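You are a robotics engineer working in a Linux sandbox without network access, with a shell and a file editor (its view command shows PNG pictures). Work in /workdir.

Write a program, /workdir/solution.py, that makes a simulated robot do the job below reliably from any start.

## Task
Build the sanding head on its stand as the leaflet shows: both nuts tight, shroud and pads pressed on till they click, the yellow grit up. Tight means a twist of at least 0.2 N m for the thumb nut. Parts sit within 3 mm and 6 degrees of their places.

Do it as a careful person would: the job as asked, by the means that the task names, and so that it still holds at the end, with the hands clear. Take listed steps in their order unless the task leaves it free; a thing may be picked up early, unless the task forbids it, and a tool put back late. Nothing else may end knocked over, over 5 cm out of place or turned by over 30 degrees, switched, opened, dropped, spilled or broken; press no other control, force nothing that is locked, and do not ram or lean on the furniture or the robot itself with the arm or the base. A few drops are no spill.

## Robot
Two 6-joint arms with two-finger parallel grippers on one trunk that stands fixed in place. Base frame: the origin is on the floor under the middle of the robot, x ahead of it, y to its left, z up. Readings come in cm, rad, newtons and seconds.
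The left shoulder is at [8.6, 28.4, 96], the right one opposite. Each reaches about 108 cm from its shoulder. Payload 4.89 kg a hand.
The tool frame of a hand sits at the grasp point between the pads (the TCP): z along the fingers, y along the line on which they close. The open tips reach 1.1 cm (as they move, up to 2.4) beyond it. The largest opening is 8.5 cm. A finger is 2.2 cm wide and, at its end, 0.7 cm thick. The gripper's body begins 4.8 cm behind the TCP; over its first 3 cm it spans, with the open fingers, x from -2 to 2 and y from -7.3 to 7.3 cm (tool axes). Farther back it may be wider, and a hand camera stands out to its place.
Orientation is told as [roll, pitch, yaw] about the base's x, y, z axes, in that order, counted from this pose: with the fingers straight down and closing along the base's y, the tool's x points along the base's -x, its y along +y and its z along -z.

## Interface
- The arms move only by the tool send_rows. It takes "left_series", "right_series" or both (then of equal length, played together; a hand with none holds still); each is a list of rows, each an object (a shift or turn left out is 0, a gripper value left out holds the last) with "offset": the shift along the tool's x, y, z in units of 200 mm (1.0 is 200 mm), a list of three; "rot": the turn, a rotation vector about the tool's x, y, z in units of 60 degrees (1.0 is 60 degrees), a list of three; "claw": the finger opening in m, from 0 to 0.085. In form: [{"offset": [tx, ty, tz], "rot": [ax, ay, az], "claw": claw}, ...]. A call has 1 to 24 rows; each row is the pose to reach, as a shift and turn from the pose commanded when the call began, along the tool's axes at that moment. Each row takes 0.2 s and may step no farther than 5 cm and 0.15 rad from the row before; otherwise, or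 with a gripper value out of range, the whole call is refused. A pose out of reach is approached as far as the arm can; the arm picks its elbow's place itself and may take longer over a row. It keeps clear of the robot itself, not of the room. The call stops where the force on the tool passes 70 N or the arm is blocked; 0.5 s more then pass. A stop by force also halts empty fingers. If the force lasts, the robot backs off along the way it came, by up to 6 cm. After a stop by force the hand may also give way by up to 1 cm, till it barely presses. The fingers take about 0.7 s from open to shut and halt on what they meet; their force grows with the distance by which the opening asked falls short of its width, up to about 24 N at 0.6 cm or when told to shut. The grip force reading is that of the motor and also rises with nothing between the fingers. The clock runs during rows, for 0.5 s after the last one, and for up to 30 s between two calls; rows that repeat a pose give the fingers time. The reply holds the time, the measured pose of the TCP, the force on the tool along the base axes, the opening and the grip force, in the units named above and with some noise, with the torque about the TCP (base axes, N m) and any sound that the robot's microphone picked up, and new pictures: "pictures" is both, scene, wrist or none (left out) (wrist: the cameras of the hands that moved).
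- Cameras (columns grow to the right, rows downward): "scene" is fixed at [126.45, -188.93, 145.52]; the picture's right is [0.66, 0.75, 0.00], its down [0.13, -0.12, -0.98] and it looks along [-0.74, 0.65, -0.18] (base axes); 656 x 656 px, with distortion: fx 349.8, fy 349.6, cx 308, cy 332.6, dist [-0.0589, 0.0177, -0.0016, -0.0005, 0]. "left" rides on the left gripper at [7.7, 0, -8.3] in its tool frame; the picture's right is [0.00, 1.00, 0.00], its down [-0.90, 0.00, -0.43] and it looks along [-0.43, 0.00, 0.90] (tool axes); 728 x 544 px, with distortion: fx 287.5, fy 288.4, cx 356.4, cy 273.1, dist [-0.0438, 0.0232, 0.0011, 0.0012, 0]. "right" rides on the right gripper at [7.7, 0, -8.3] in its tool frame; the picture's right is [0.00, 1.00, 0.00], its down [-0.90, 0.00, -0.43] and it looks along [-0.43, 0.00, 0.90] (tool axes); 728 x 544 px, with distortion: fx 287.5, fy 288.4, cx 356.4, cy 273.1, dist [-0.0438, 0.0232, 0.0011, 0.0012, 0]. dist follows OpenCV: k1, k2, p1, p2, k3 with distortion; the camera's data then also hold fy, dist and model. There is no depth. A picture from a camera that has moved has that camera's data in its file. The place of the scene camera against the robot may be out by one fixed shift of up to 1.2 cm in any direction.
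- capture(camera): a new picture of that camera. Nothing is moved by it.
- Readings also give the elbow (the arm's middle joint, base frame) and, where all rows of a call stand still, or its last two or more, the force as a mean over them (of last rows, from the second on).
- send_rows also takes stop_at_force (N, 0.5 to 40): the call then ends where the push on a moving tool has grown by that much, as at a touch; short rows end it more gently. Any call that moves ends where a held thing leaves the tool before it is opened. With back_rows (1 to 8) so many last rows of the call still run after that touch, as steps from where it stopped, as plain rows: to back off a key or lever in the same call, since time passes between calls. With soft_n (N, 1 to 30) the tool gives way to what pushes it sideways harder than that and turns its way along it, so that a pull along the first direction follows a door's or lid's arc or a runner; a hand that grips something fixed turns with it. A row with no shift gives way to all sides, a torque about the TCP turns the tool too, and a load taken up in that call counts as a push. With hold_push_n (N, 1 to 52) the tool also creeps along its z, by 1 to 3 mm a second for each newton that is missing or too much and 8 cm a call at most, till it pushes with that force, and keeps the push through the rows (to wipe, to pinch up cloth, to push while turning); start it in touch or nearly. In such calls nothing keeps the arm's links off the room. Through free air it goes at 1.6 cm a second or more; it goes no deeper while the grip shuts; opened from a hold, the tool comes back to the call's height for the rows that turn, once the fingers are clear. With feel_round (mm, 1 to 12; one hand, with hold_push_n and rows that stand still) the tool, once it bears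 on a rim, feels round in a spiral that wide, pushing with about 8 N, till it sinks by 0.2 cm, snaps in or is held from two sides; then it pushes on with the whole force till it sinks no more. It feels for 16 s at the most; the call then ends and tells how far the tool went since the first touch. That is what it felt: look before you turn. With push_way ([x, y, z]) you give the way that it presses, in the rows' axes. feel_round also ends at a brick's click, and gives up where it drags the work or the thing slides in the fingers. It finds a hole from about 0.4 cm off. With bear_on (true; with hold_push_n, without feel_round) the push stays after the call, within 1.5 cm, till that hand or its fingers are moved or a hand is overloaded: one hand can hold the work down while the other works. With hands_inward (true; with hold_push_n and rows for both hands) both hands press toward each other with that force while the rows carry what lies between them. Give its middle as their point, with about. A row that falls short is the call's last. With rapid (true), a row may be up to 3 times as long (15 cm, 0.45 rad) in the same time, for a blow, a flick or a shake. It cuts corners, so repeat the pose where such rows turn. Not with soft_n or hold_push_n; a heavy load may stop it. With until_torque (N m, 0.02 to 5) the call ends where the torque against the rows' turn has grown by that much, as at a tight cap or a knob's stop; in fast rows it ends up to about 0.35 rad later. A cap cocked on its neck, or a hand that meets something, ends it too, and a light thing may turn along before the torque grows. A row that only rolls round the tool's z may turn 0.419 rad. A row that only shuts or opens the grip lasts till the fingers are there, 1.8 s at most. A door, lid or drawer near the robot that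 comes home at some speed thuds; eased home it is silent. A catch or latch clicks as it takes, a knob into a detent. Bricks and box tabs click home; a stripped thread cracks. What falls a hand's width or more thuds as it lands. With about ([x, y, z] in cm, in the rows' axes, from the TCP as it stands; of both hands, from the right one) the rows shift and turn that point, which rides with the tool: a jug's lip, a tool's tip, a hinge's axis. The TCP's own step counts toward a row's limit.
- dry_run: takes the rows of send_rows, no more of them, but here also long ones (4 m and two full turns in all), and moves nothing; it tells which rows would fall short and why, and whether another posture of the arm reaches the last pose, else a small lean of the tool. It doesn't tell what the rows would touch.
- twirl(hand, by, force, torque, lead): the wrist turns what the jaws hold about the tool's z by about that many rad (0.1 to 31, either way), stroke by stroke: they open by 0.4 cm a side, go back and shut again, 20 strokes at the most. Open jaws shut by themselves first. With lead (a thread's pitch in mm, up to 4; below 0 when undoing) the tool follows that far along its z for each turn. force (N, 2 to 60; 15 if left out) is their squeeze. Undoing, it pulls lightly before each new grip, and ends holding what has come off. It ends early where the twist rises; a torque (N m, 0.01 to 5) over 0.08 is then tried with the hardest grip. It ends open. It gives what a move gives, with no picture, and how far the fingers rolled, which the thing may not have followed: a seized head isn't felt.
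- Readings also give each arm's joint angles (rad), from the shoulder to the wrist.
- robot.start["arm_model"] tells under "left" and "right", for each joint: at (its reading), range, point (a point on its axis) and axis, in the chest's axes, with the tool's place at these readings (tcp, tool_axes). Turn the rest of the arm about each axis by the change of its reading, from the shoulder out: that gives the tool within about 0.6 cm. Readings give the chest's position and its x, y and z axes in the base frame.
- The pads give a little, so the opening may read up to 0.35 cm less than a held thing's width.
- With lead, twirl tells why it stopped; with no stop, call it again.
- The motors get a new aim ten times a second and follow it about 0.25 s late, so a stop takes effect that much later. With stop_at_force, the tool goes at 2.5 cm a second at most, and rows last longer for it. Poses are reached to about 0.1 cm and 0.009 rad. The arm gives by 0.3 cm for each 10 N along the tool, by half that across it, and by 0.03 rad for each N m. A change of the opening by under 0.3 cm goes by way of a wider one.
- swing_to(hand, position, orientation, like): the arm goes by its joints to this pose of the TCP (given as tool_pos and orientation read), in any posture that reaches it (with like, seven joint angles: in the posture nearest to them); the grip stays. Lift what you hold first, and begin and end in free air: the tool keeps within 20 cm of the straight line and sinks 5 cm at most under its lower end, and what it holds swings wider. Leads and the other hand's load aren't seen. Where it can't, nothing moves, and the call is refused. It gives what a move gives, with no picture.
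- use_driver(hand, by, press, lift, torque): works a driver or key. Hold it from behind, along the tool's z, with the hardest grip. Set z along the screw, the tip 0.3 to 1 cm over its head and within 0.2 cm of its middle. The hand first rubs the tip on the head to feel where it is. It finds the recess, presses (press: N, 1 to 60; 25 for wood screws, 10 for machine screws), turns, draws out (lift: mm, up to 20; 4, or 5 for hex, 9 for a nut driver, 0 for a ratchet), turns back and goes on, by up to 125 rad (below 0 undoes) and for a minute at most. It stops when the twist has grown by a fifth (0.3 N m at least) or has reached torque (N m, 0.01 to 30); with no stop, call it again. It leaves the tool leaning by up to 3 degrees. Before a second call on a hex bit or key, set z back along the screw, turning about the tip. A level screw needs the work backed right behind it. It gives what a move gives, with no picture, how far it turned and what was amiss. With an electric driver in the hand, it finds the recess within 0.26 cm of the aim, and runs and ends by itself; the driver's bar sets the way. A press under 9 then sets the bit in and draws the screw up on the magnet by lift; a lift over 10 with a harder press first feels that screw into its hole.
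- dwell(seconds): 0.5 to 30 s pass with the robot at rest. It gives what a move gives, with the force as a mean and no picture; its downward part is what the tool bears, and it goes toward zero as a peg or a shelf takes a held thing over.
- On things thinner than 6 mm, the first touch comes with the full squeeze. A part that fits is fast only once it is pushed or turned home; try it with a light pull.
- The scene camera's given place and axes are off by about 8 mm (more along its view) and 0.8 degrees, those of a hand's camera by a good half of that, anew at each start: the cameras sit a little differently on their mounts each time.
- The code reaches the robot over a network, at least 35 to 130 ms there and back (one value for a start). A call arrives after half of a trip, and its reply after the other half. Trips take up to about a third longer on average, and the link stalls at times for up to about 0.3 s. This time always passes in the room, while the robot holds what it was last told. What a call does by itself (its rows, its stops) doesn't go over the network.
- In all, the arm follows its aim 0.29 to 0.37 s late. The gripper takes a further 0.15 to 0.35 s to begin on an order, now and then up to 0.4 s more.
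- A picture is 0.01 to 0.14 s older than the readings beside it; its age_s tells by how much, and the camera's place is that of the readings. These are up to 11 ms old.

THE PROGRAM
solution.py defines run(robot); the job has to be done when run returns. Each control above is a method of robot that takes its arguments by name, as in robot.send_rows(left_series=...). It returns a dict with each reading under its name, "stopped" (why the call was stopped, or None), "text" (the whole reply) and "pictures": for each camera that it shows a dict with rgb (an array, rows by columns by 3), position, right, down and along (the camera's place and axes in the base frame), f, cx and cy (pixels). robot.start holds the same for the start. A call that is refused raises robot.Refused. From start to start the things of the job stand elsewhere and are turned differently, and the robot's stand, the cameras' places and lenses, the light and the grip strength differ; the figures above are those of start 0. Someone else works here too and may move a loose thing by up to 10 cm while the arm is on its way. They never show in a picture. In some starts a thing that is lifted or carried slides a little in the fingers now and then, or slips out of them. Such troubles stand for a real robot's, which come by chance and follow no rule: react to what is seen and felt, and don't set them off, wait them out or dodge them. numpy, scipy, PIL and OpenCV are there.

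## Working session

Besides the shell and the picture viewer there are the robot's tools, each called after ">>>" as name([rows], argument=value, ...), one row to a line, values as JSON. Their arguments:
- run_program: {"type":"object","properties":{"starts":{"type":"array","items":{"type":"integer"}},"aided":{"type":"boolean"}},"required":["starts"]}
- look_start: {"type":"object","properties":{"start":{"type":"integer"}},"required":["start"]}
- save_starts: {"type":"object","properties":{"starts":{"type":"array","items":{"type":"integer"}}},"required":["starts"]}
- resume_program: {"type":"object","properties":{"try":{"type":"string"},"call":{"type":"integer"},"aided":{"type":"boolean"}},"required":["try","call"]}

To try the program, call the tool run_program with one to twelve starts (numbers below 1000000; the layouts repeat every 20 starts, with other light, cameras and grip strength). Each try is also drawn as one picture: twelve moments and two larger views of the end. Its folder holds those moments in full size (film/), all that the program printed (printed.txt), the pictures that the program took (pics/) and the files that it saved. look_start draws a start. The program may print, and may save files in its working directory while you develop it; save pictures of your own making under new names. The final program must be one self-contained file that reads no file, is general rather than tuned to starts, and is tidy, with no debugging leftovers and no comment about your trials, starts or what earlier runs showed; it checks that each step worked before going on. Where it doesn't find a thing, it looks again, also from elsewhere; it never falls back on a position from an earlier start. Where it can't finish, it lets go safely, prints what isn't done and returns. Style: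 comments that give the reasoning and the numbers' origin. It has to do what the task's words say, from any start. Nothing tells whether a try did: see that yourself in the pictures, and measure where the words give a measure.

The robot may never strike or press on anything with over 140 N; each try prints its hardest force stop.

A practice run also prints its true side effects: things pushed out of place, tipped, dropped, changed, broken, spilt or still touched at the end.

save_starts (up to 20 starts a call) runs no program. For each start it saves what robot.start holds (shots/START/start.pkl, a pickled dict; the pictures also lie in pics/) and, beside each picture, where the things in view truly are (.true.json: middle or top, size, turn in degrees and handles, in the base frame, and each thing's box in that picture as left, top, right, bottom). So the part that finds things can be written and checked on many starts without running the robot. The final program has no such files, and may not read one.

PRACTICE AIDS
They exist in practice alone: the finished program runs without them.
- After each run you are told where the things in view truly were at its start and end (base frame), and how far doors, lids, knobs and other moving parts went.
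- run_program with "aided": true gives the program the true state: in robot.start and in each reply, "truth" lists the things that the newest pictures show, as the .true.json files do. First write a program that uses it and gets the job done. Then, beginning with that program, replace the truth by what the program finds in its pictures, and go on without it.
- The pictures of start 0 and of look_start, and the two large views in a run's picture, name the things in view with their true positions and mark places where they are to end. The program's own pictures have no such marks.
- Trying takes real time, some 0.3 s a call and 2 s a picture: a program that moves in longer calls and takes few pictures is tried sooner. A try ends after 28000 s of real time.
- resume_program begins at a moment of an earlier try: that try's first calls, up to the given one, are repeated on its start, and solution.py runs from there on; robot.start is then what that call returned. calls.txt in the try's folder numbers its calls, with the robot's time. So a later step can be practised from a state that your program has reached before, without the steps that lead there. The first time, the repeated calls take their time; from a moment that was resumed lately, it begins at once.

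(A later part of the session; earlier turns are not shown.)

>>> run_program(starts=[1,3,4,5,7,8,9,10,11,13,14,15], aided=true)

```text
start 1: the program ran to its end; ended at 1004 s after 514 calls; force stops 0; side effects: none; picture: runs/015_start1/film.png
truly, at the start (base frame, cm): adapter plate middle [75.0, 14.9, 78.1], turned -39.0 degrees; air motor middle [46.7, 20.7, 76.9], turned 45.0 degrees; rubber buffer middle [76.6, -14.9, 76.3], turned -97.0 degrees; rubber buffer middle [85.9, 2.0, 76.3], turned 65.0 degrees; dust fan middle [62.6, -13.9, 74.6], turned 101.0 degrees; thumb nut middle [74.2, -25.5, 74.8], turned 35.0 degrees; thumb nut middle [56.3, -6.9, 74.8], turned -180.0 degrees; dust shroud middle [105.7, -5.4, 75.3], turned -5.0 degrees; backing pad middle [91.2, -16.3, 75.9], turned -45.0 degrees; abrasive pad middle [85.2, -22.3, 76.5], turned -45.0 degrees; wrist stand middle [76.7, -1.8, 77.7], turned -45.0 degrees; sanding head kit board middle [76.7, -1.8, 75.0], turned -45.0 degrees; leaflet middle [92.4, 20.5, 87.3], turned -46.0 degrees
truly, at the end (base frame, cm): adapter plate middle [76.7, -1.8, 82.1], turned -46.0 degrees; air motor middle [76.8, -1.9, 86.2], turned -47.0 degrees; rubber buffer middle [72.3, 2.9, 81.5], turned -83.0 degrees; rubber buffer middle [81.2, -6.5, 81.5], turned 58.0 degrees; dust fan middle [76.7, -1.8, 89.2], turned 104.0 degrees; thumb nut middle [72.2, 2.9, 84.2], turned 168.0 degrees; dust shroud middle [76.8, -1.9, 89.1], turned 58.0 degrees; backing pad middle [98.7, -13.4, 75.9], turned -45.0 degrees; abrasive pad middle [85.2, -22.3, 76.5], turned -45.0 degrees
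243 trouble: no clear path for the right hand
349 trouble: the right hand didn't arrive: stopped in row 13 (right hand): the held thing left the tool; the commanded pose is now the measured one
580 nut twisted to 0.34 N m
799 nut twisted to 0.32 N m
856 trouble: the dust shroud has slipped out
919 trouble: the backing pad isn't where it was
926 trouble: no hand can get at the backing pad
937 trouble: no hand can get at the backing pad
949 trouble: no hand can get at the backing pad
960 trouble: no hand can get at the backing pad
971 trouble: no hand can get at the backing pad
983 trouble: no hand can get at the backing pad
994 trouble: no hand can get at the backing pad
994 Giving up: it has failed eight times. Not done: fit and press the backing pad, fit and press the abrasive pad.
END undone 2 clock 1004 cpu 135 calls 397 pics 117

start 3: the program ran to its end; ended at 264 s after 139 calls; force stops 0; side effects: none; picture: runs/015_start3/film.png
truly, at the start (base frame, cm): adapter plate middle [67.7, 15.6, 78.1], turned -134.0 degrees; air motor middle [58.8, 22.5, 80.6], turned 30.0 degrees; rubber buffer middle [48.7, 4.8, 75.0], turned 140.0 degrees; rubber buffer middle [89.1, -25.6, 75.1], turned -176.0 degrees; dust fan middle [86.7, -2.8, 75.8], turned -134.0 degrees; thumb nut middle [68.3, -7.5, 76.0], turned -102.0 degrees; thumb nut middle [57.1, 9.1, 76.0], turned -83.0 degrees; dust shroud middle [104.5, -6.2, 75.3], turned 133.0 degrees; backing pad middle [89.4, -14.6, 75.9], turned 136.0 degrees; abrasive pad middle [81.7, -18.7, 76.5], turned -45.0 degrees; leaflet middle [85.2, 29.4, 87.3], turned -42.0 degrees; wrist stand middle [73.2, 1.8, 77.7], turned -45.0 degrees; sanding head kit board middle [73.2, 1.8, 75.0],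 turned -45.0 degrees
truly, at the end (base frame, cm): adapter plate middle [73.2, 1.7, 82.1], turned 135.0 degrees; air motor middle [58.8, 22.5, 80.6], turned 30.0 degrees; rubber buffer middle [48.7, 4.8, 75.0], turned 140.0 degrees; rubber buffer middle [77.9, -2.8, 81.5], turned -158.0 degrees; dust fan middle [86.7, -2.8, 75.8], turned -134.0 degrees; thumb nut middle [68.3, -7.5, 76.0], turned -102.0 degrees; thumb nut middle [57.1, 9.1, 76.0], turned -83.0 degrees; dust shroud middle [50.6, 11.6, 76.5], turned 150.0 degrees; backing pad middle [89.4, -14.6, 75.9], turned 136.0 degrees; abrasive pad middle [81.7, -18.7, 76.5], turned -45.0 degrees
truly, parts that move: sander head turns from 0 (shut) to 70 (open) degrees: -0 at the start, -0 to -0 on the way, -0 at the end
192 trouble: no hand can get at the rubber buffer
201 trouble: no hand can get at the rubber buffer
211 trouble: no hand can get at the rubber buffer
220 trouble: no hand can get at the rubber buffer
229 trouble: no hand can get at the rubber buffer
238 trouble: no hand can get at the rubber buffer
248 trouble: no hand can get at the rubber buffer
256 trouble: no hand can get at the rubber buffer
256 Giving up: it has failed eight times. Not done: fit the rubber buffer, fit the air motor, fit and tighten the thumb nut, fit and tighten the thumb nut, fit the dust fan, fit and press the dust shroud, fit and press the backing pad, fit and press the abrasive pad.
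END undone 8 clock 264 cpu 76 calls 90 pics 49

start 4: the program ran to its end; ended at 608 s after 321 calls; force stops 0; side effects: none; picture: runs/015_start4/film.png
truly, at the start (base frame, cm): adapter plate middle [50.2, -1.7, 78.0], turned -63.0 degrees; air motor middle [49.3, 18.6, 80.6], turned 45.0 degrees; rubber buffer middle [68.1, 10.3, 76.3], turned -47.0 degrees; rubber buffer middle [66.5, 19.3, 76.3], turned 75.0 degrees; dust fan middle [75.3, 8.8, 75.8], turned 73.0 degrees; thumb nut middle [43.5, 22.3, 74.8], turned -156.0 degrees; thumb nut middle [60.0, -14.1, 74.8], turned -77.0 degrees; dust shroud middle [94.6, -8.7, 76.1], turned 157.0 degrees; backing pad middle [90.0, -18.6, 75.6], turned -65.0 degrees; abrasive pad middle [74.6, -18.7, 76.5], turned -45.0 degrees; wrist stand middle [66.1, 1.8, 77.7], turned -45.0 degrees; sanding head kit board middle [66.1, 1.8, 75.0], turned -45.0 degrees; leaflet middle [86.9, 24.6, 87.3], turned -44.0 degrees
truly, at the end (base frame, cm): adapter plate middle [66.1, 1.8, 82.1], turned -46.0 degrees; air motor middle [66.0, 1.8, 86.2], turned -47.0 degrees; rubber buffer middle [61.7, 6.5, 81.5], turned -51.0 degrees; rubber buffer middle [70.6, -2.9, 81.5], turned 61.0 degrees; dust fan middle [75.3, 8.8, 75.8], turned 73.0 degrees; thumb nut middle [59.3, -6.8, 76.0], turned 137.0 degrees; dust shroud middle [79.9, -8.1, 76.5], turned 170.0 degrees; backing pad middle [90.0, -18.7, 75.6], turned -65.0 degrees; abrasive pad middle [74.6, -18.7, 76.5], turned -45.0 degrees
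truly, parts that move: sander head turns from 0 (shut) to 70 (open) degrees: -0 at the start, -0 to -0 on the way, -0 at the end; forearm link turns from 0 (shut) to 90 (open) degrees: -0 at the start, -0 to -0 on the way, -0 at the end
300 trouble: the right hand didn't arrive: stopped in row 7 (right hand): the held thing left the tool; the commanded pose is now the measured one
527 nut twisted to 0.44 N m
527 trouble: no hand can get at the thumb nut
537 trouble: no hand can get at the thumb nut
547 trouble: no hand can get at the thumb nut
557 trouble: no hand can get at the thumb nut
567 trouble: no hand can get at the thumb nut
578 trouble: no hand can get at the thumb nut
588 trouble: no hand can get at the thumb nut
599 trouble: no hand can get at the thumb nut
599 Giving up: it has failed eight times. Not done: fit and tighten the thumb nut, fit the dust fan, fit and press the dust shroud, fit and press the backing pad, fit and press the abrasive pad.
END undone 5 clock 608 cpu 107 calls 245 pics 76

start 5: the program ran to its end; ended at 927 s after 509 calls; force stops 0; side effects: none; picture: runs/015_start5/film.png
truly, at the start (base frame, cm): adapter plate middle [59.3, 32.2, 78.1], turned 46.0 degrees; air motor middle [41.6, 37.5, 79.9], turned -91.0 degrees; rubber buffer middle [44.1, 21.1, 76.3], turned -86.0 degrees; rubber buffer middle [73.5, 26.8, 76.3], turned 51.0 degrees; dust fan middle [80.6, 16.8, 75.8], turned 61.0 degrees; thumb nut middle [50.0, 5.6, 74.8], turned -170.0 degrees; thumb nut middle [67.6, 32.1, 76.0], turned 4.0 degrees; dust shroud middle [91.2, 4.2, 76.5], turned -150.0 degrees; backing pad middle [84.8, -3.3, 75.9], turned 143.0 degrees; abrasive pad middle [74.6, -4.6, 76.5], turned -45.0 degrees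; leaflet middle [81.2, 41.0, 87.3], turned -41.0 degrees; wrist stand middle [66.1, 15.9, 77.7], turned -45.0 degrees; sanding head kit board middle [66.1, 15.9, 75.0], turned -45.0 degrees
truly, at the end (base frame, cm): adapter plate middle [66.1, 15.9, 82.1], turned -46.0 degrees; air motor middle [66.2, 15.9, 86.2], turned 133.0 degrees; rubber buffer middle [70.6, 11.2, 81.5], turned 35.0 degrees; thumb nut middle [70.6, 11.2, 84.2], turned -102.0 degrees; dust shroud middle [66.2, 15.9, 89.1], turned -133.0 degrees; backing pad middle [66.2, 15.9, 91.3], turned 133.0 degrees; abrasive pad middle [66.2, 15.9, 92.6], turned -48.0 degrees
truly, parts that move: forearm link turns from 0 (shut) to 90 (open) degrees: -0 at the start, -0 to -0 on the way, -0 at the end
265 trouble: the views of the air motor don't agree
555 nut twisted to 0.37 N m
758 nut twisted to 0.32 N m
END undone 0 clock 927 cpu 99 calls 405 pics 104

start 7: the program ran to its end; ended at 971 s after 524 calls; force stops 0; side effects: none; picture: runs/015_start7/film.png
truly, at the start (base frame, cm): adapter plate middle [70.0, -0.6, 78.1], turned 128.0 degrees; air motor middle [41.0, 5.2, 80.6], turned 31.0 degrees; rubber buffer middle [54.2, -21.9, 75.1], turned -25.0 degrees; rubber buffer middle [40.4, -8.1, 75.1], turned -99.0 degrees; dust fan middle [78.8, -13.1, 75.8], turned -45.0 degrees; thumb nut middle [64.2, -31.4, 74.8], turned -24.0 degrees; thumb nut middle [80.5, -30.8, 76.0], turned -41.0 degrees; dust shroud middle [90.4, -21.4, 76.3], turned -53.0 degrees; backing pad middle [77.1, -23.3, 75.9], turned -45.0 degrees; abrasive pad middle [71.1, -29.3, 76.5], turned -45.0 degrees; wrist stand middle [62.6, -8.8, 77.7], turned -45.0 degrees; leaflet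 middle [83.3, 13.5, 87.3], turned -38.0 degrees; sanding head kit board middle [62.6, -8.8, 75.0], turned -45.0 degrees
truly, at the end (base frame, cm): adapter plate middle [62.6, -8.7, 82.1], turned 133.0 degrees; air motor middle [62.5, -8.7, 86.2], turned -47.0 degrees; rubber buffer middle [67.0, -13.4, 81.5], turned -17.0 degrees; rubber buffer middle [58.1, -4.0, 81.5], turned -100.0 degrees; dust fan middle [62.6, -8.7, 89.2], turned -32.0 degrees; thumb nut middle [58.1, -4.0, 84.2], turned -104.0 degrees; thumb nut middle [67.0, -13.5, 84.2], turned 71.0 degrees; dust shroud middle [62.5, -8.7, 89.1], turned -9.0 degrees; backing pad middle [62.5, -8.7, 91.3], turned -47.0 degrees; abrasive pad middle [62.5, -8.7, 92.6], turned -47.0 degrees
truly, parts that move: sander head turns from 0 (shut) to 70 (open) degrees: -0 at the start, -0 to -0 on the way, -0 at the end; forearm link turns from 0 (shut) to 90 (open) degrees: -0 at the start, -0 to -0 on the way, -0 at the end
586 nut twisted to 0.32 N m
800 nut twisted to 0.31 N m
END undone 0 clock 971 cpu 83 calls 436 pics 88

start 8: the program ran to its end; ended at 864 s after 452 calls; force stops 0; side effects: none; picture: runs/015_start8/film.png
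truly, at the start (base frame, cm): adapter plate middle [38.9, 24.1, 76.9], turned -109.0 degrees; air motor middle [45.8, 15.1, 80.6], turned 45.0 degrees; rubber buffer middle [40.0, -1.8, 75.1], turned -46.0 degrees; rubber buffer middle [67.8, -14.4, 76.3], turned 160.0 degrees; dust fan middle [89.4, -26.2, 74.6], turned -114.0 degrees; thumb nut middle [47.9, -8.3, 74.8], turned -129.0 degrees; thumb nut middle [79.7, -27.2, 75.1], turned 147.0 degrees; dust shroud middle [90.9, -9.1, 76.0], turned -109.0 degrees; backing pad middle [78.8, -6.6, 75.9], turned 32.0 degrees; abrasive pad middle [71.1, -22.3, 76.5], turned -45.0 degrees; leaflet middle [77.0, 22.3, 87.3], turned -50.0 degrees; wrist stand middle [62.6, -1.8, 77.7], turned -45.0 degrees; sanding head kit board middle [62.6, -1.8, 75.0], turned -45.0 degrees
truly, at the end (base frame, cm): adapter plate middle [62.6, -1.7, 82.1], turned 134.0 degrees; air motor middle [62.5, -1.7, 86.2], turned -46.0 degrees; rubber buffer middle [58.2, 3.0, 81.5], turned -53.0 degrees; rubber buffer middle [67.1, -6.4, 81.5], turned 170.0 degrees; thumb nut middle [67.1, -6.4, 84.2], turned -94.0 degrees; dust shroud middle [62.5, -1.7, 89.1], turned -96.0 degrees; backing pad middle [62.5, -1.7, 91.3], turned -46.0 degrees; abrasive pad middle [62.5, -1.7, 92.6], turned -46.0 degrees
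truly, parts that move: sander head turns from 0 (shut) to 70 (open) degrees: -0 at the start, -0 to -0 on the way, -0 at the end
488 nut twisted to 0.34 N m
695 nut twisted to 0.31 N m
END undone 0 clock 864 cpu 82 calls 364 pics 88

start 9: the program ran to its end; ended at 255 s after 136 calls; force stops 0; side effects: none; picture: runs/015_start9/film.png
truly, at the start (base frame, cm): adapter plate middle [65.7, 22.0, 78.1], turned 163.0 degrees; air motor middle [51.0, 19.7, 80.6], turned -58.0 degrees; rubber buffer middle [96.2, -0.8, 75.0], turned -45.0 degrees; rubber buffer middle [63.9, -6.5, 76.3], turned 82.0 degrees; dust fan middle [75.8, 13.9, 75.8], turned -17.0 degrees; thumb nut middle [55.8, -3.7, 74.8], turned -99.0 degrees; thumb nut middle [77.6, -27.0, 74.8], turned 174.0 degrees; dust shroud middle [94.7, -21.1, 76.0], turned 135.0 degrees; backing pad middle [85.6, -8.5, 75.9], turned -132.0 degrees; abrasive pad middle [81.7, -18.7, 76.5], turned -45.0 degrees; wrist stand middle [73.2, 1.8, 77.7], turned -45.0 degrees; leaflet middle [91.4, 24.8, 87.3], turned -51.0 degrees; sanding head kit board middle [73.2, 1.8, 75.0], turned -45.0 degrees
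truly, at the end (base frame, cm): adapter plate middle [73.2, 1.8, 82.1], turned 136.0 degrees; air motor middle [51.0, 19.7, 80.6], turned -58.0 degrees; rubber buffer middle [96.2, -0.8, 75.0], turned -45.0 degrees; rubber buffer middle [77.9, -2.7, 81.5], turned 82.0 degrees; dust fan middle [75.8, 13.9, 75.8], turned -17.0 degrees; thumb nut middle [55.8, -3.7, 74.8], turned -99.0 degrees; dust shroud middle [56.1, 5.9, 76.5], turned 169.0 degrees; backing pad middle [85.6, -8.5, 75.9], turned -132.0 degrees; abrasive pad middle [81.7, -18.7, 76.5], turned -45.0 degrees
188 trouble: no hand can get at the rubber buffer
196 trouble: no hand can get at the rubber buffer
204 trouble: no hand can get at the rubber buffer
213 trouble: no hand can get at the rubber buffer
221 trouble: no hand can get at the rubber buffer
229 trouble: no hand can get at the rubber buffer
238 trouble: no hand can get at the rubber buffer
247 trouble: no hand can get at the rubber buffer
247 Giving up: it has failed eight times. Not done: fit the rubber buffer, fit the air motor, fit and tighten the thumb nut, fit and tighten the thumb nut, fit the dust fan, fit and press the dust shroud, fit and press the backing pad, fit and press the abrasive pad.
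END undone 8 clock 255 cpu 80 calls 87 pics 49

start 10: the program ran to its end; ended at 332 s after 188 calls; force stops 0; side effects: none; picture: runs/015_start10/film.png
truly, at the start (base frame, cm): adapter plate middle [45.0, 19.0, 78.1], turned -130.0 degrees; air motor middle [34.1, 35.9, 76.9], turned 32.0 degrees; rubber buffer middle [65.1, -15.2, 75.1], turned -127.0 degrees; rubber buffer middle [69.0, -17.1, 75.1], turned -23.0 degrees; dust fan middle [92.6, 13.2, 74.6], turned 64.0 degrees; thumb nut middle [61.7, 30.1, 76.0], turned 88.0 degrees; thumb nut middle [63.1, 24.9, 76.0], turned -70.0 degrees; dust shroud middle [80.0, 2.6, 76.5], turned 27.0 degrees; backing pad middle [73.3, 16.5, 75.9], turned 132.0 degrees; abrasive pad middle [71.1, -8.1, 76.5], turned -45.0 degrees; leaflet middle [79.4, 37.9, 87.3], turned -40.0 degrees; wrist stand middle [62.6, 12.4, 77.7], turned -45.0 degrees; sanding head kit board middle [62.6, 12.4, 75.0], turned -45.0 degrees
truly, at the end (base frame, cm): adapter plate middle [62.5, 12.4, 82.1], turned 135.0 degrees; air motor middle [34.1, 35.9, 76.9], turned 32.0 degrees; rubber buffer middle [67.1, 7.8, 81.5], turned -110.0 degrees; dust fan middle [51.2, 33.5, 75.8], turned 90.0 degrees; dust shroud middle [80.0, 2.6, 76.5], turned 27.0 degrees; backing pad middle [73.3, 16.5, 75.9], turned 132.0 degrees; abrasive pad middle [71.1, -8.1, 76.5], turned -45.0 degrees
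247 trouble: no hand can get at the air motor
255 trouble: no hand can get at the air motor
266 trouble: no hand can get at the air motor
277 trouble: no hand can get at the air motor
288 trouble: no hand can get at the air motor
300 trouble: no hand can get at the air motor
310 trouble: no hand can get at the air motor
322 trouble: no hand can get at the air motor
322 Giving up: it has failed eight times. Not done: fit the air motor, fit and tighten the thumb nut, fit and tighten the thumb nut, fit the dust fan, fit and press the dust shroud, fit and press the backing pad, fit and press the abrasive pad.
END undone 7 clock 332 cpu 92 calls 131 pics 57

start 11: the program ran to its end; ended at 878 s after 455 calls; force stops 0; side effects: none; picture: runs/015_start11/film.png
truly, at the start (base frame, cm): adapter plate middle [59.0, 15.9, 78.1], turned 45.0 degrees; air motor middle [45.4, 27.4, 79.9], turned 178.0 degrees; rubber buffer middle [70.3, -17.5, 75.1], turned 34.0 degrees; rubber buffer middle [52.8, -0.8, 75.1], turned 85.0 degrees; dust fan middle [84.3, 6.6, 75.8], turned 127.0 degrees; thumb nut middle [64.9, -9.9, 75.1], turned 176.0 degrees; thumb nut middle [73.0, 13.4, 76.0], turned -117.0 degrees; dust shroud middle [92.1, -1.6, 76.5], turned -124.0 degrees; backing pad middle [84.1, -9.2, 75.9], turned -45.0 degrees; abrasive pad middle [78.1, -15.2, 76.5], turned -45.0 degrees; leaflet middle [86.5, 25.9, 87.3], turned -46.0 degrees; wrist stand middle [69.7, 5.3, 77.7], turned -45.0 degrees; sanding head kit board middle [69.7, 5.3, 75.0], turned -45.0 degrees
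truly, at the end (base frame, cm): adapter plate middle [69.7, 5.2, 82.1], turned -46.0 degrees; air motor middle [69.8, 5.2, 86.2], turned 133.0 degrees; rubber buffer middle [74.2, 0.5, 81.5], turned 38.0 degrees; rubber buffer middle [65.2, 10.0, 81.5], turned 94.0 degrees; dust fan middle [69.8, 5.2, 89.2], turned 133.0 degrees; thumb nut middle [65.2, 10.0, 84.2], turned 130.0 degrees; thumb nut middle [74.2, 0.5, 84.2], turned -71.0 degrees; dust shroud middle [69.8, 5.2, 89.1], turned -125.0 degrees; backing pad middle [69.8, 5.2, 91.3], turned -47.0 degrees; abrasive pad middle [69.8, 5.2, 92.6], turned -47.0 degrees
truly, parts that move: sander head turns from 0 (shut) to 70 (open) degrees: -0 at the start, -0 to -0 on the way, -0 at the end; forearm link turns from 0 (shut) to 90 (open) degrees: -0 at the start, -0 to -0 on the way, -0 at the end
486 nut twisted to 0.38 N m
694 nut twisted to 0.32 N m
END undone 0 clock 878 cpu 82 calls 366 pics 89

start 13: the program ran to its end; ended at 976 s after 506 calls; force stops 0; side effects: none; picture: runs/015_start13/film.png
truly, at the start (base frame, cm): adapter plate middle [59.0, 15.9, 78.1], turned 45.0 degrees; air motor middle [50.7, 31.8, 79.9], turned 146.0 degrees; rubber buffer middle [86.9, 1.3, 76.3], turned -177.0 degrees; rubber buffer middle [91.9, -3.5, 76.3], turned -10.0 degrees; dust fan middle [72.5, -19.9, 74.6], turned -135.0 degrees; thumb nut middle [58.8, -9.3, 74.8], turned 96.0 degrees; thumb nut middle [89.4, -18.1, 74.8], turned 43.0 degrees; dust shroud middle [100.5, -1.5, 75.3], turned -179.0 degrees; backing pad middle [84.1, -9.2, 75.9], turned -45.0 degrees; abrasive pad middle [78.1, -15.2, 76.5], turned -45.0 degrees; leaflet middle [83.7, 33.4, 87.3],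 turned -45.0 degrees; wrist stand middle [69.7, 5.3, 77.7], turned -45.0 degrees; sanding head kit board middle [69.7, 5.3, 75.0], turned -45.0 degrees
truly, at the end (base frame, cm): adapter plate middle [69.7, 5.3, 82.1], turned -46.0 degrees; air motor middle [69.7, 5.2, 86.2], turned 133.0 degrees; rubber buffer middle [74.2, 0.6, 81.5], turned 179.0 degrees; rubber buffer middle [65.2, 10.0, 81.5], turned 9.0 degrees; dust fan middle [69.7, 5.3, 89.2], turned -122.0 degrees; thumb nut middle [74.2, 0.6, 84.2], turned -170.0 degrees; thumb nut middle [65.2, 10.0, 84.2], turned 31.0 degrees; dust shroud middle [69.7, 5.2, 89.1], turned -179.0 degrees; backing pad middle [69.7, 5.2, 91.3], turned -46.0 degrees; abrasive pad middle [69.7, 5.2, 92.6], turned -46.0 degrees
542 nut twisted to 0.32 N m
555 trouble: the thumb nut isn't where it was
809 nut twisted to 0.37 N m
END undone 0 clock 976 cpu 95 calls 407 pics 99

start 14: the program ran to its end; ended at 544 s after 309 calls; force stops 0; side effects: head motor is still touched; picture: runs/015_start14/film.png
truly, at the start (base frame, cm): adapter plate middle [52.0, 8.8, 78.1], turned 45.0 degrees; air motor middle [47.8, 18.2, 80.6], turned -148.0 degrees; rubber buffer middle [47.7, -3.0, 76.3], turned 142.0 degrees; rubber buffer middle [63.3, -17.3, 76.3], turned 150.0 degrees; dust fan middle [88.9, -21.7, 74.6], turned -34.0 degrees; thumb nut middle [42.9, 24.2, 74.8], turned 109.0 degrees; thumb nut middle [67.8, -28.8, 74.8], turned 32.0 degrees; dust shroud middle [78.6, -12.3, 76.5], turned -94.0 degrees; backing pad middle [80.5, -26.6, 75.6], turned 44.0 degrees; abrasive pad middle [71.1, -22.3, 76.5], turned -45.0 degrees; wrist stand middle [62.6, -1.8, 77.7], turned -45.0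 degrees; sanding head kit board middle [62.6, -1.8, 75.0], turned -45.0 degrees; leaflet middle [82.6, 22.2, 87.3], turned -55.0 degrees
truly, at the end (base frame, cm): adapter plate middle [60.4, 4.3, 79.3], turned -4.0 degrees; air motor middle [38.4, 52.2, 106.8], turned 91.0 degrees; rubber buffer middle [54.0, 4.7, 78.7], turned -174.0 degrees; rubber buffer middle [66.9, 3.8, 78.7], turned -162.0 degrees; dust fan middle [88.9, -21.7, 74.6], turned -34.0 degrees; dust shroud middle [78.6, -12.3, 76.5], turned -94.0 degrees; backing pad middle [80.6, -26.7, 75.6], turned 44.0 degrees; abrasive pad middle [71.1, -22.3, 76.5], turned -45.0 degrees
truly, parts that move: sander head turns from 0 (shut) to 70 (open) degrees: -0 at the start, -0 to -0 on the way, -0 at the end
112 trouble: the rubber buffer isn't where it was
336 trouble: the air motor has slipped out
445 trouble: no air motor is to be found
486 trouble: no hand can get at the air motor
532 trouble: there is no room to set the air motor down
534 trouble: there is no room to set the air motor down
536 trouble: there is no room to set the air motor down
538 trouble: there is no room to set the air motor down
539 trouble: there is no room to set the air motor down
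539 Giving up: it has failed eight times. Not done: fit the air motor, fit and tighten the thumb nut, fit and tighten the thumb nut, fit the dust fan, fit and press the dust shroud, fit and press the backing pad, fit and press the abrasive pad.
END undone 7 clock 544 cpu 146 calls 230 pics 79

start 15: the program did not end by itself; ended at 47 s after 30 calls; force stops 0; side effects: none; picture: runs/015_start15/film.png
truly, at the start (base frame, cm): adapter plate middle [52.0, 15.9, 78.1], turned 45.0 degrees; air motor middle [46.8, 28.7, 80.6], turned 175.0 degrees; rubber buffer middle [84.9, -0.7, 76.3], turned 72.0 degrees; rubber buffer middle [64.6, -10.7, 76.3], turned 19.0 degrees; dust fan middle [76.7, -22.6, 75.6], turned 140.0 degrees; thumb nut middle [77.9, 3.2, 76.0], turned -9.0 degrees; thumb nut middle [54.7, -11.6, 74.8], turned -112.0 degrees; dust shroud middle [92.5, -6.1, 76.0], turned -73.0 degrees; backing pad middle [70.6, 11.3, 75.9], turned 134.0 degrees; abrasive pad middle [71.1, -15.2, 76.5], turned -45.0 degrees; leaflet middle [82.3, 27.2, 87.3], turned -39.0 degrees; wrist stand middle [62.6, 5.3, 77.7], turned -45.0 degrees; sanding head kit board middle [62.6, 5.3, 75.0], turned -45.0 degrees
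truly, at the end (base frame, cm): adapter plate middle [52.0, 15.9, 78.1], turned 45.0 degrees; air motor middle [46.8, 28.7, 80.6], turned 175.0 degrees; rubber buffer middle [84.9, -0.7, 76.3], turned 72.0 degrees; rubber buffer middle [64.6, -10.7, 76.3], turned 19.0 degrees; dust fan middle [76.7, -22.6, 75.6], turned 140.0 degrees; thumb nut middle [77.9, 3.2, 76.0], turned -9.0 degrees; thumb nut middle [54.7, -11.6, 74.8], turned -112.0 degrees; dust shroud middle [92.5, -6.1, 76.0], turned -73.0 degrees; backing pad middle [70.6, 11.3, 75.9], turned 134.0 degrees; abrasive pad middle [71.1, -15.2, 76.5], turned -45.0 degrees; wrist stand middle [62.6, 5.3, 77.7], turned -45.0 degrees; sanding head kit board middle [62.6, 5.3, 75.0], turned -45.0 degrees; leaflet middle [82.3, 27.2, 87.3], turned -39.0 degrees
```

```bash
cd /workdir; tail -25 runs/015_start15/log.txt | cut -c1-200; tail -5 runs/015_start15/printed.txt; tail -3 runs/015_start15/calls.txt
```

```text
28 44.6 s capture
29 47.1 s send_rows
30 47.1 s capture
```

```bash
cd /workdir; ls; wc -l src/*.py; cat build.sh; cat dev/debug.py; cat dev/lib.py; ls runs | tail -30
```

```text
__pycache__
build.sh
dev
pics
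runs
shots
solution.py
src
start0
truth_tab.py
   141 src/10_geometry.py
   208 src/20_shapes.py
   420 src/30_vision.py
   164 src/35_bench.py
   277 src/40_arm.py
   164 src/50_grips.py
   533 src/60_job.py
  1907 total
#!/bin/bash
# ./build.sh [debug]
cd /workdir; cat src/[0-9]*.py > solution.py; [ "$1" = debug ] && cat dev/debug.py >> solution.py; python3 -m py_compile solution.py && wc -l solution.py


# ---- development hooks (never in the final file) ----
import pickle, time, traceback, builtins
np.set_printoptions(precision=2, suppress=True, linewidth=200)
_LOG = open('log.txt', 'w'); _S = dict(job=None, n=0, truth=[], t0=time.time())
def log(*a):
    job = _S['job']; t = max(arm.reading['clock'] for arm in job.arms) if job else 0
    builtins.print('%6.1f %4.0f' % (t, time.process_time()), *a, file=_LOG, flush=True)
def print(*a):
    log('>>', *a)
    if not str(a[0]).startswith('done'): builtins.print('%.0f' % max(arm.reading['clock'] for arm in _S['job'].arms), *a)
def _err(thing):
    ts = [t for t in _S['truth'] if t['name'] == thing.shape.name.replace('stand', 'wrist stand')]
    if not ts: return ''
    mid = thing.middle
    t = min(ts, key=lambda t: np.linalg.norm(mid - t['centre']))
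    return 'ERR %s tilt %.1f/%s yaw %.1f/%s' % (mid - t['centre'], np.degrees(lean(thing.at)), t['tilt'], np.degrees(heading(thing.at)), t['yaw'])
def _wrap(cls, name, after=None, before=None):
    f = getattr(cls, name)
    def g(self, *a, **k):
        if before: before(self, *a, **k)
        r = f(self, *a, **k)
        if after: after(self, r, *a, **k)
        return r
    setattr(cls, name, g)
def _look(self):
    r = self.robot.capture(camera=self.hand); _S['truth'] = r.get('truth') or []
    v = View(self.camera, r['pictures'][self.hand], self.opening); _S['n'] += 1; v.n = _S['n']
    pic = dict(r['pictures'][self.hand]); pic['rgb'] = cv2.imencode('.png', pic['rgb'])[1]
    job = _S['job']; b = job.bench
    state = [(t.shape.name, t.at.copy(), t in b.head) for t in b.things()] if b else []
    pickle.dump(dict(pic=pic, hand=self.hand, gap=self.opening, truth=_S['truth'], cor=self.camera.correction.copy(), mount=self.camera.mount, hues=list(self.camera.wood_hues), state=state, held=self.held and (self.held.shape.name, self.held.at.copy())), open('v%03d.pkl' % v.n, 'wb'))
    return v
Arm.look = _look
def _sent(self, r, tools, openings=None, **o):
    _S['calls'] = _S.get('calls', 0) + 1
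    if _S.get('ins') or r or self.reading.get('heard') or 'until_torque' in o or (o.get('bound') and len(tools) == 2 and len(o) == 1):
        log('    ', self.hand[0], len(tools), list(o.values()), 'err', (self.measured - tools[-1])[:3, 3], 'z %.2f' % self.measured[2, 3], 'F', self.read('force'), 'T', self.read('wrist_torque'), 'gap', self.opening, (r or '')[:90].replace('stopped in row', 'STOP').replace('the force on the tool changed by as much as was asked', 'force').replace('the torque grew by the amount asked', 'torque').split(';')[0], self.reading.get('heard') or '')
_wrap(Arm, 'send', _sent)
_wrap(Job, '__init__', lambda s, r, *a: _S.update(job=s))
_wrap(Job, 'survey', lambda s, r: [log('stand', _err(s.bench.stand), [a.camera.correction for a in s.arms])] + [log('  ', p.shape.name, '%.2f' % p.quality, carry(inverse(s.bench.board.at), p.middle), '%.0f' % np.degrees(lean(p.at))) for p in s.bench.loose])
_wrap(Bench, 'confirm', lambda s, r, p, v: log('  confirm', p.shape.name, r, '%.2f' % p.quality, [getattr(x, 'n', 0) for x in v], _err(p)))
_wrap(Bench, 'take_stock', lambda s, r, v: log('  stock', len(v), 'missing', [m.name for m in s.missing()]))
_wrap(Bench, 'measure_head', lambda s, r, v, *a, **k: log('  head', r, [getattr(x, 'n', 0) for x in v], ' | '.join(t.shape.name[-5:] + ' ' + _err(t)[4:].split(' tilt')[0] for t in s.head if t.shape in (STAND, PLATE, MOTOR, BACKING))))
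_wrap(Planner, 'best_grip', lambda s, r, p, st, *a: log('  grip', p.shape.name, 'straight' if st else 'pitched', r and (r[0].hand, 'lean %.0f yaw %.0f' % (180 - np.degrees(lean(r[1])), np.degrees(heading(r[1]))))))
def _hold(s, r, view, carried):
    h = s.arm.held; T = Thing(h.shape, view.tool @ h.at)
    free, = adjust([T], [view], (0.5, 0.1, 0.5, 0.01, 0.2, 0.02), (3, 2, 2, 2), axes=view.tool[:3, :3])
    log('  hold', view.n, h.shape.name, carried, 'q %.2f' % h.quality, 'mid', h.middle, 'axis', h.at[:2, 2] * 57.3, 'free', carry(inverse(view.tool), free.middle) - h.middle, (view.tool[:3, :3].T @ free.at[:3, 2])[:2] * 57.3, _err(T))
_wrap(Job, 'see_hold', _hold)
_wrap(Job, 'inspect', lambda s, r, step, p, rest: log('  inspected', p.shape.name, (p.at - s.seat(step))[:3, 3], _err(p)))
_wrap(Job, 'insert', lambda s, r, step, tool: log('  inserted', step.shape.name, s.arm.hand, 'intool', (inverse(tool) @ s.arm.measured)[:3, 3], 'instand', s.bench.stand.at[:3, :3].T @ (s.arm.measured - tool)[:3, 3]))
for _n in ('find_head', 'take', 'insert', 'set_down', 'recover', 'tighten', 'press', 'line_up', 'lift', 'take_stock'):
    _wrap(Job, _n, before=lambda s, *a, _n=_n, **k: log(_n))
_wrap(Job, 'insert', lambda s, r, *a: _S.update(ins=0), lambda s, *a: _S.update(ins=1))
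_wrap(Job, 'recover', before=lambda s, *a: _S.update(ins=0))
_run = run
def run(robot):
    try: _run(robot)
    except Exception: log(traceback.format_exc()); raise
    job = _S['job']; builtins.print('END', 'undone', len(job.undone), 'clock %.0f cpu %.0f calls %d pics %d' % (max(arm.reading['clock'] for arm in job.arms), time.process_time(), _S['calls'], _S['n']))
import glob, pickle, json, os, sys, time
for _f in sorted(glob.glob('/workdir/src/[1-9]*.py')):
    exec(compile(open(_f).read(), _f, 'exec'))
np.set_printoptions(precision=3, suppress=True, linewidth=170)
BYNAME = {s.name: s for s in (PLATE, BUFFER, MOTOR, NUT, FAN, SHROUD, BACKING, ABRASIVE)}
BYNAME['wrist stand'] = STAND
def load(f): return pickle.load(open(f, 'rb'))
def true_thing(t):
    """upright things only"""
    s = BYNAME.get(t['name'])
    if s is None or t['tilt']: return None
    return Thing(s, pose(turn(UP * np.radians(t['yaw'])), [*t['centre'][:2], t['foot_top_z'][0]]))
def tool_of(r, h): return pose(Rotation.from_euler('xyz', r[h + '_orientation']).as_matrix() @ FINGERS_DOWN, r[h + '_tool_pos'])
def cameras_of(st): return {h: Camera(st['pictures'][h], tool_of(st, h)) for h in HANDS}
def start_views(st, cams): return [View(cams[h], st['pictures'][h], st[h + '_finger_gap']) for h in HANDS]
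def draw(view, things, k=1, others=(), colour=(0, 0, 255)):
    im = cv2.resize(view.picture['rgb'][:, :, ::-1], None, fx=k, fy=k, interpolation=cv2.INTER_CUBIC)
    for t in things:
        e = Edges(view, t, [o for o in list(things) + list(others) if o is not t])
        for a in view.project(carry(t.at, e.samples[:, :3]))[0]: cv2.circle(im, tuple(np.round((a + .5) * k - .5).astype(int)), 1 if k < 3 else 2, colour, -1)
    return im
def crop(view, thing, size=220, others=(), extra=()):
    q = view.project(carry(thing.at, thing.shape.skin))[0]; c = (q.min(0) + q.max(0)) / 2; r = np.ptp(q, axis=0).max() / 2 + 8; k = size / (2 * r)
    M = np.array([[k, 0, size / 2 - k * c[0]], [0, k, size / 2 - k * c[1]]])
    im = cv2.warpAffine(view.picture['rgb'][:, :, ::-1], M, (size, size), flags=cv2.INTER_CUBIC)
    for t in [thing, *extra]:
        e = Edges(view, t, [o for o in others if o is not t])
        for a in view.project(carry(t.at, e.samples[:, :3]))[0]: cv2.circle(im, tuple(np.round(M @ np.r_[a, 1]).astype(int)), 1, (0, 0, 255) if t is thing else (0, 255, 0), -1)
    return im
def tile(ims, cols, name='/workdir/pics/g.png'):
    ims = list(ims)
    while len(ims) % cols: ims.append(ims[0] * 0)
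    cv2.imwrite(name, np.vstack([np.hstack(ims[i:i + cols]) for i in range(0, len(ims), cols)]))
PAL = np.array([(110,160,190),(220,220,220),(30,30,30),(160,110,70),(200,0,0),(0,255,255),(0,160,200),(0,110,255),(0,0,220),(255,150,255)], np.uint8)
def truth_of(n):
    T = {}
    for c in ('scene', 'left', 'right'):
        for t in json.load(open(f'/workdir/shots/{n % 20}/pics/000_{c}.true.json'))['things']: T[(t['name'], tuple(t['centre']))] = t
    return list(T.values())
SHAPES = {s.name: s for s in (STAND, PLATE, BUFFER, MOTOR, NUT, FAN, SHROUD, BACKING, ABRASIVE, LEAFLET)}
def replay(run, n):
    """view, bench, held, truth of a logged picture"""
    d = load(glob.glob(f'/workdir/runs/{run}*/v{n:03d}.pkl')[0]); pic = d['pic']; pic['rgb'] = cv2.imdecode(pic['rgb'], 1)
    cam = Camera.__new__(Camera); cam.mount, cam.correction, cam.wood_hues = d['mount'], d['cor'], d['hues'][:-1]
    v = View(cam, pic, d['gap']); B = None
    for name, at, head in d['state']:
        t = Thing(SHAPES[name], at)
        if name == 'stand': B = Bench(t)
        elif name == 'leaflet': B.leaflet = t
        else: (B.fitted if head else B.loose).append(t)
    held = d['held'] and Thing(SHAPES[d['held'][0]], v.tool @ d['held'][1])
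    return v, B, held, d['truth']
def tintim(v): return np.vstack([PAL[:9], [(255, 255, 255), (255, 150, 255)]]).astype(np.uint8)[v.tints]
011_start17
011_start18
011_start19
011_start2
011_start3
011_start4
011_start8
011_start9
012_start12
012_start6
013_start0
013_start12
013_start2
013_start6
014_start0
014_start12
014_start2
014_start6
015_start1
015_start10
015_start11
015_start13
015_start14
015_start15
015_start3
015_start4
015_start5
015_start7
015_start8
015_start9
```

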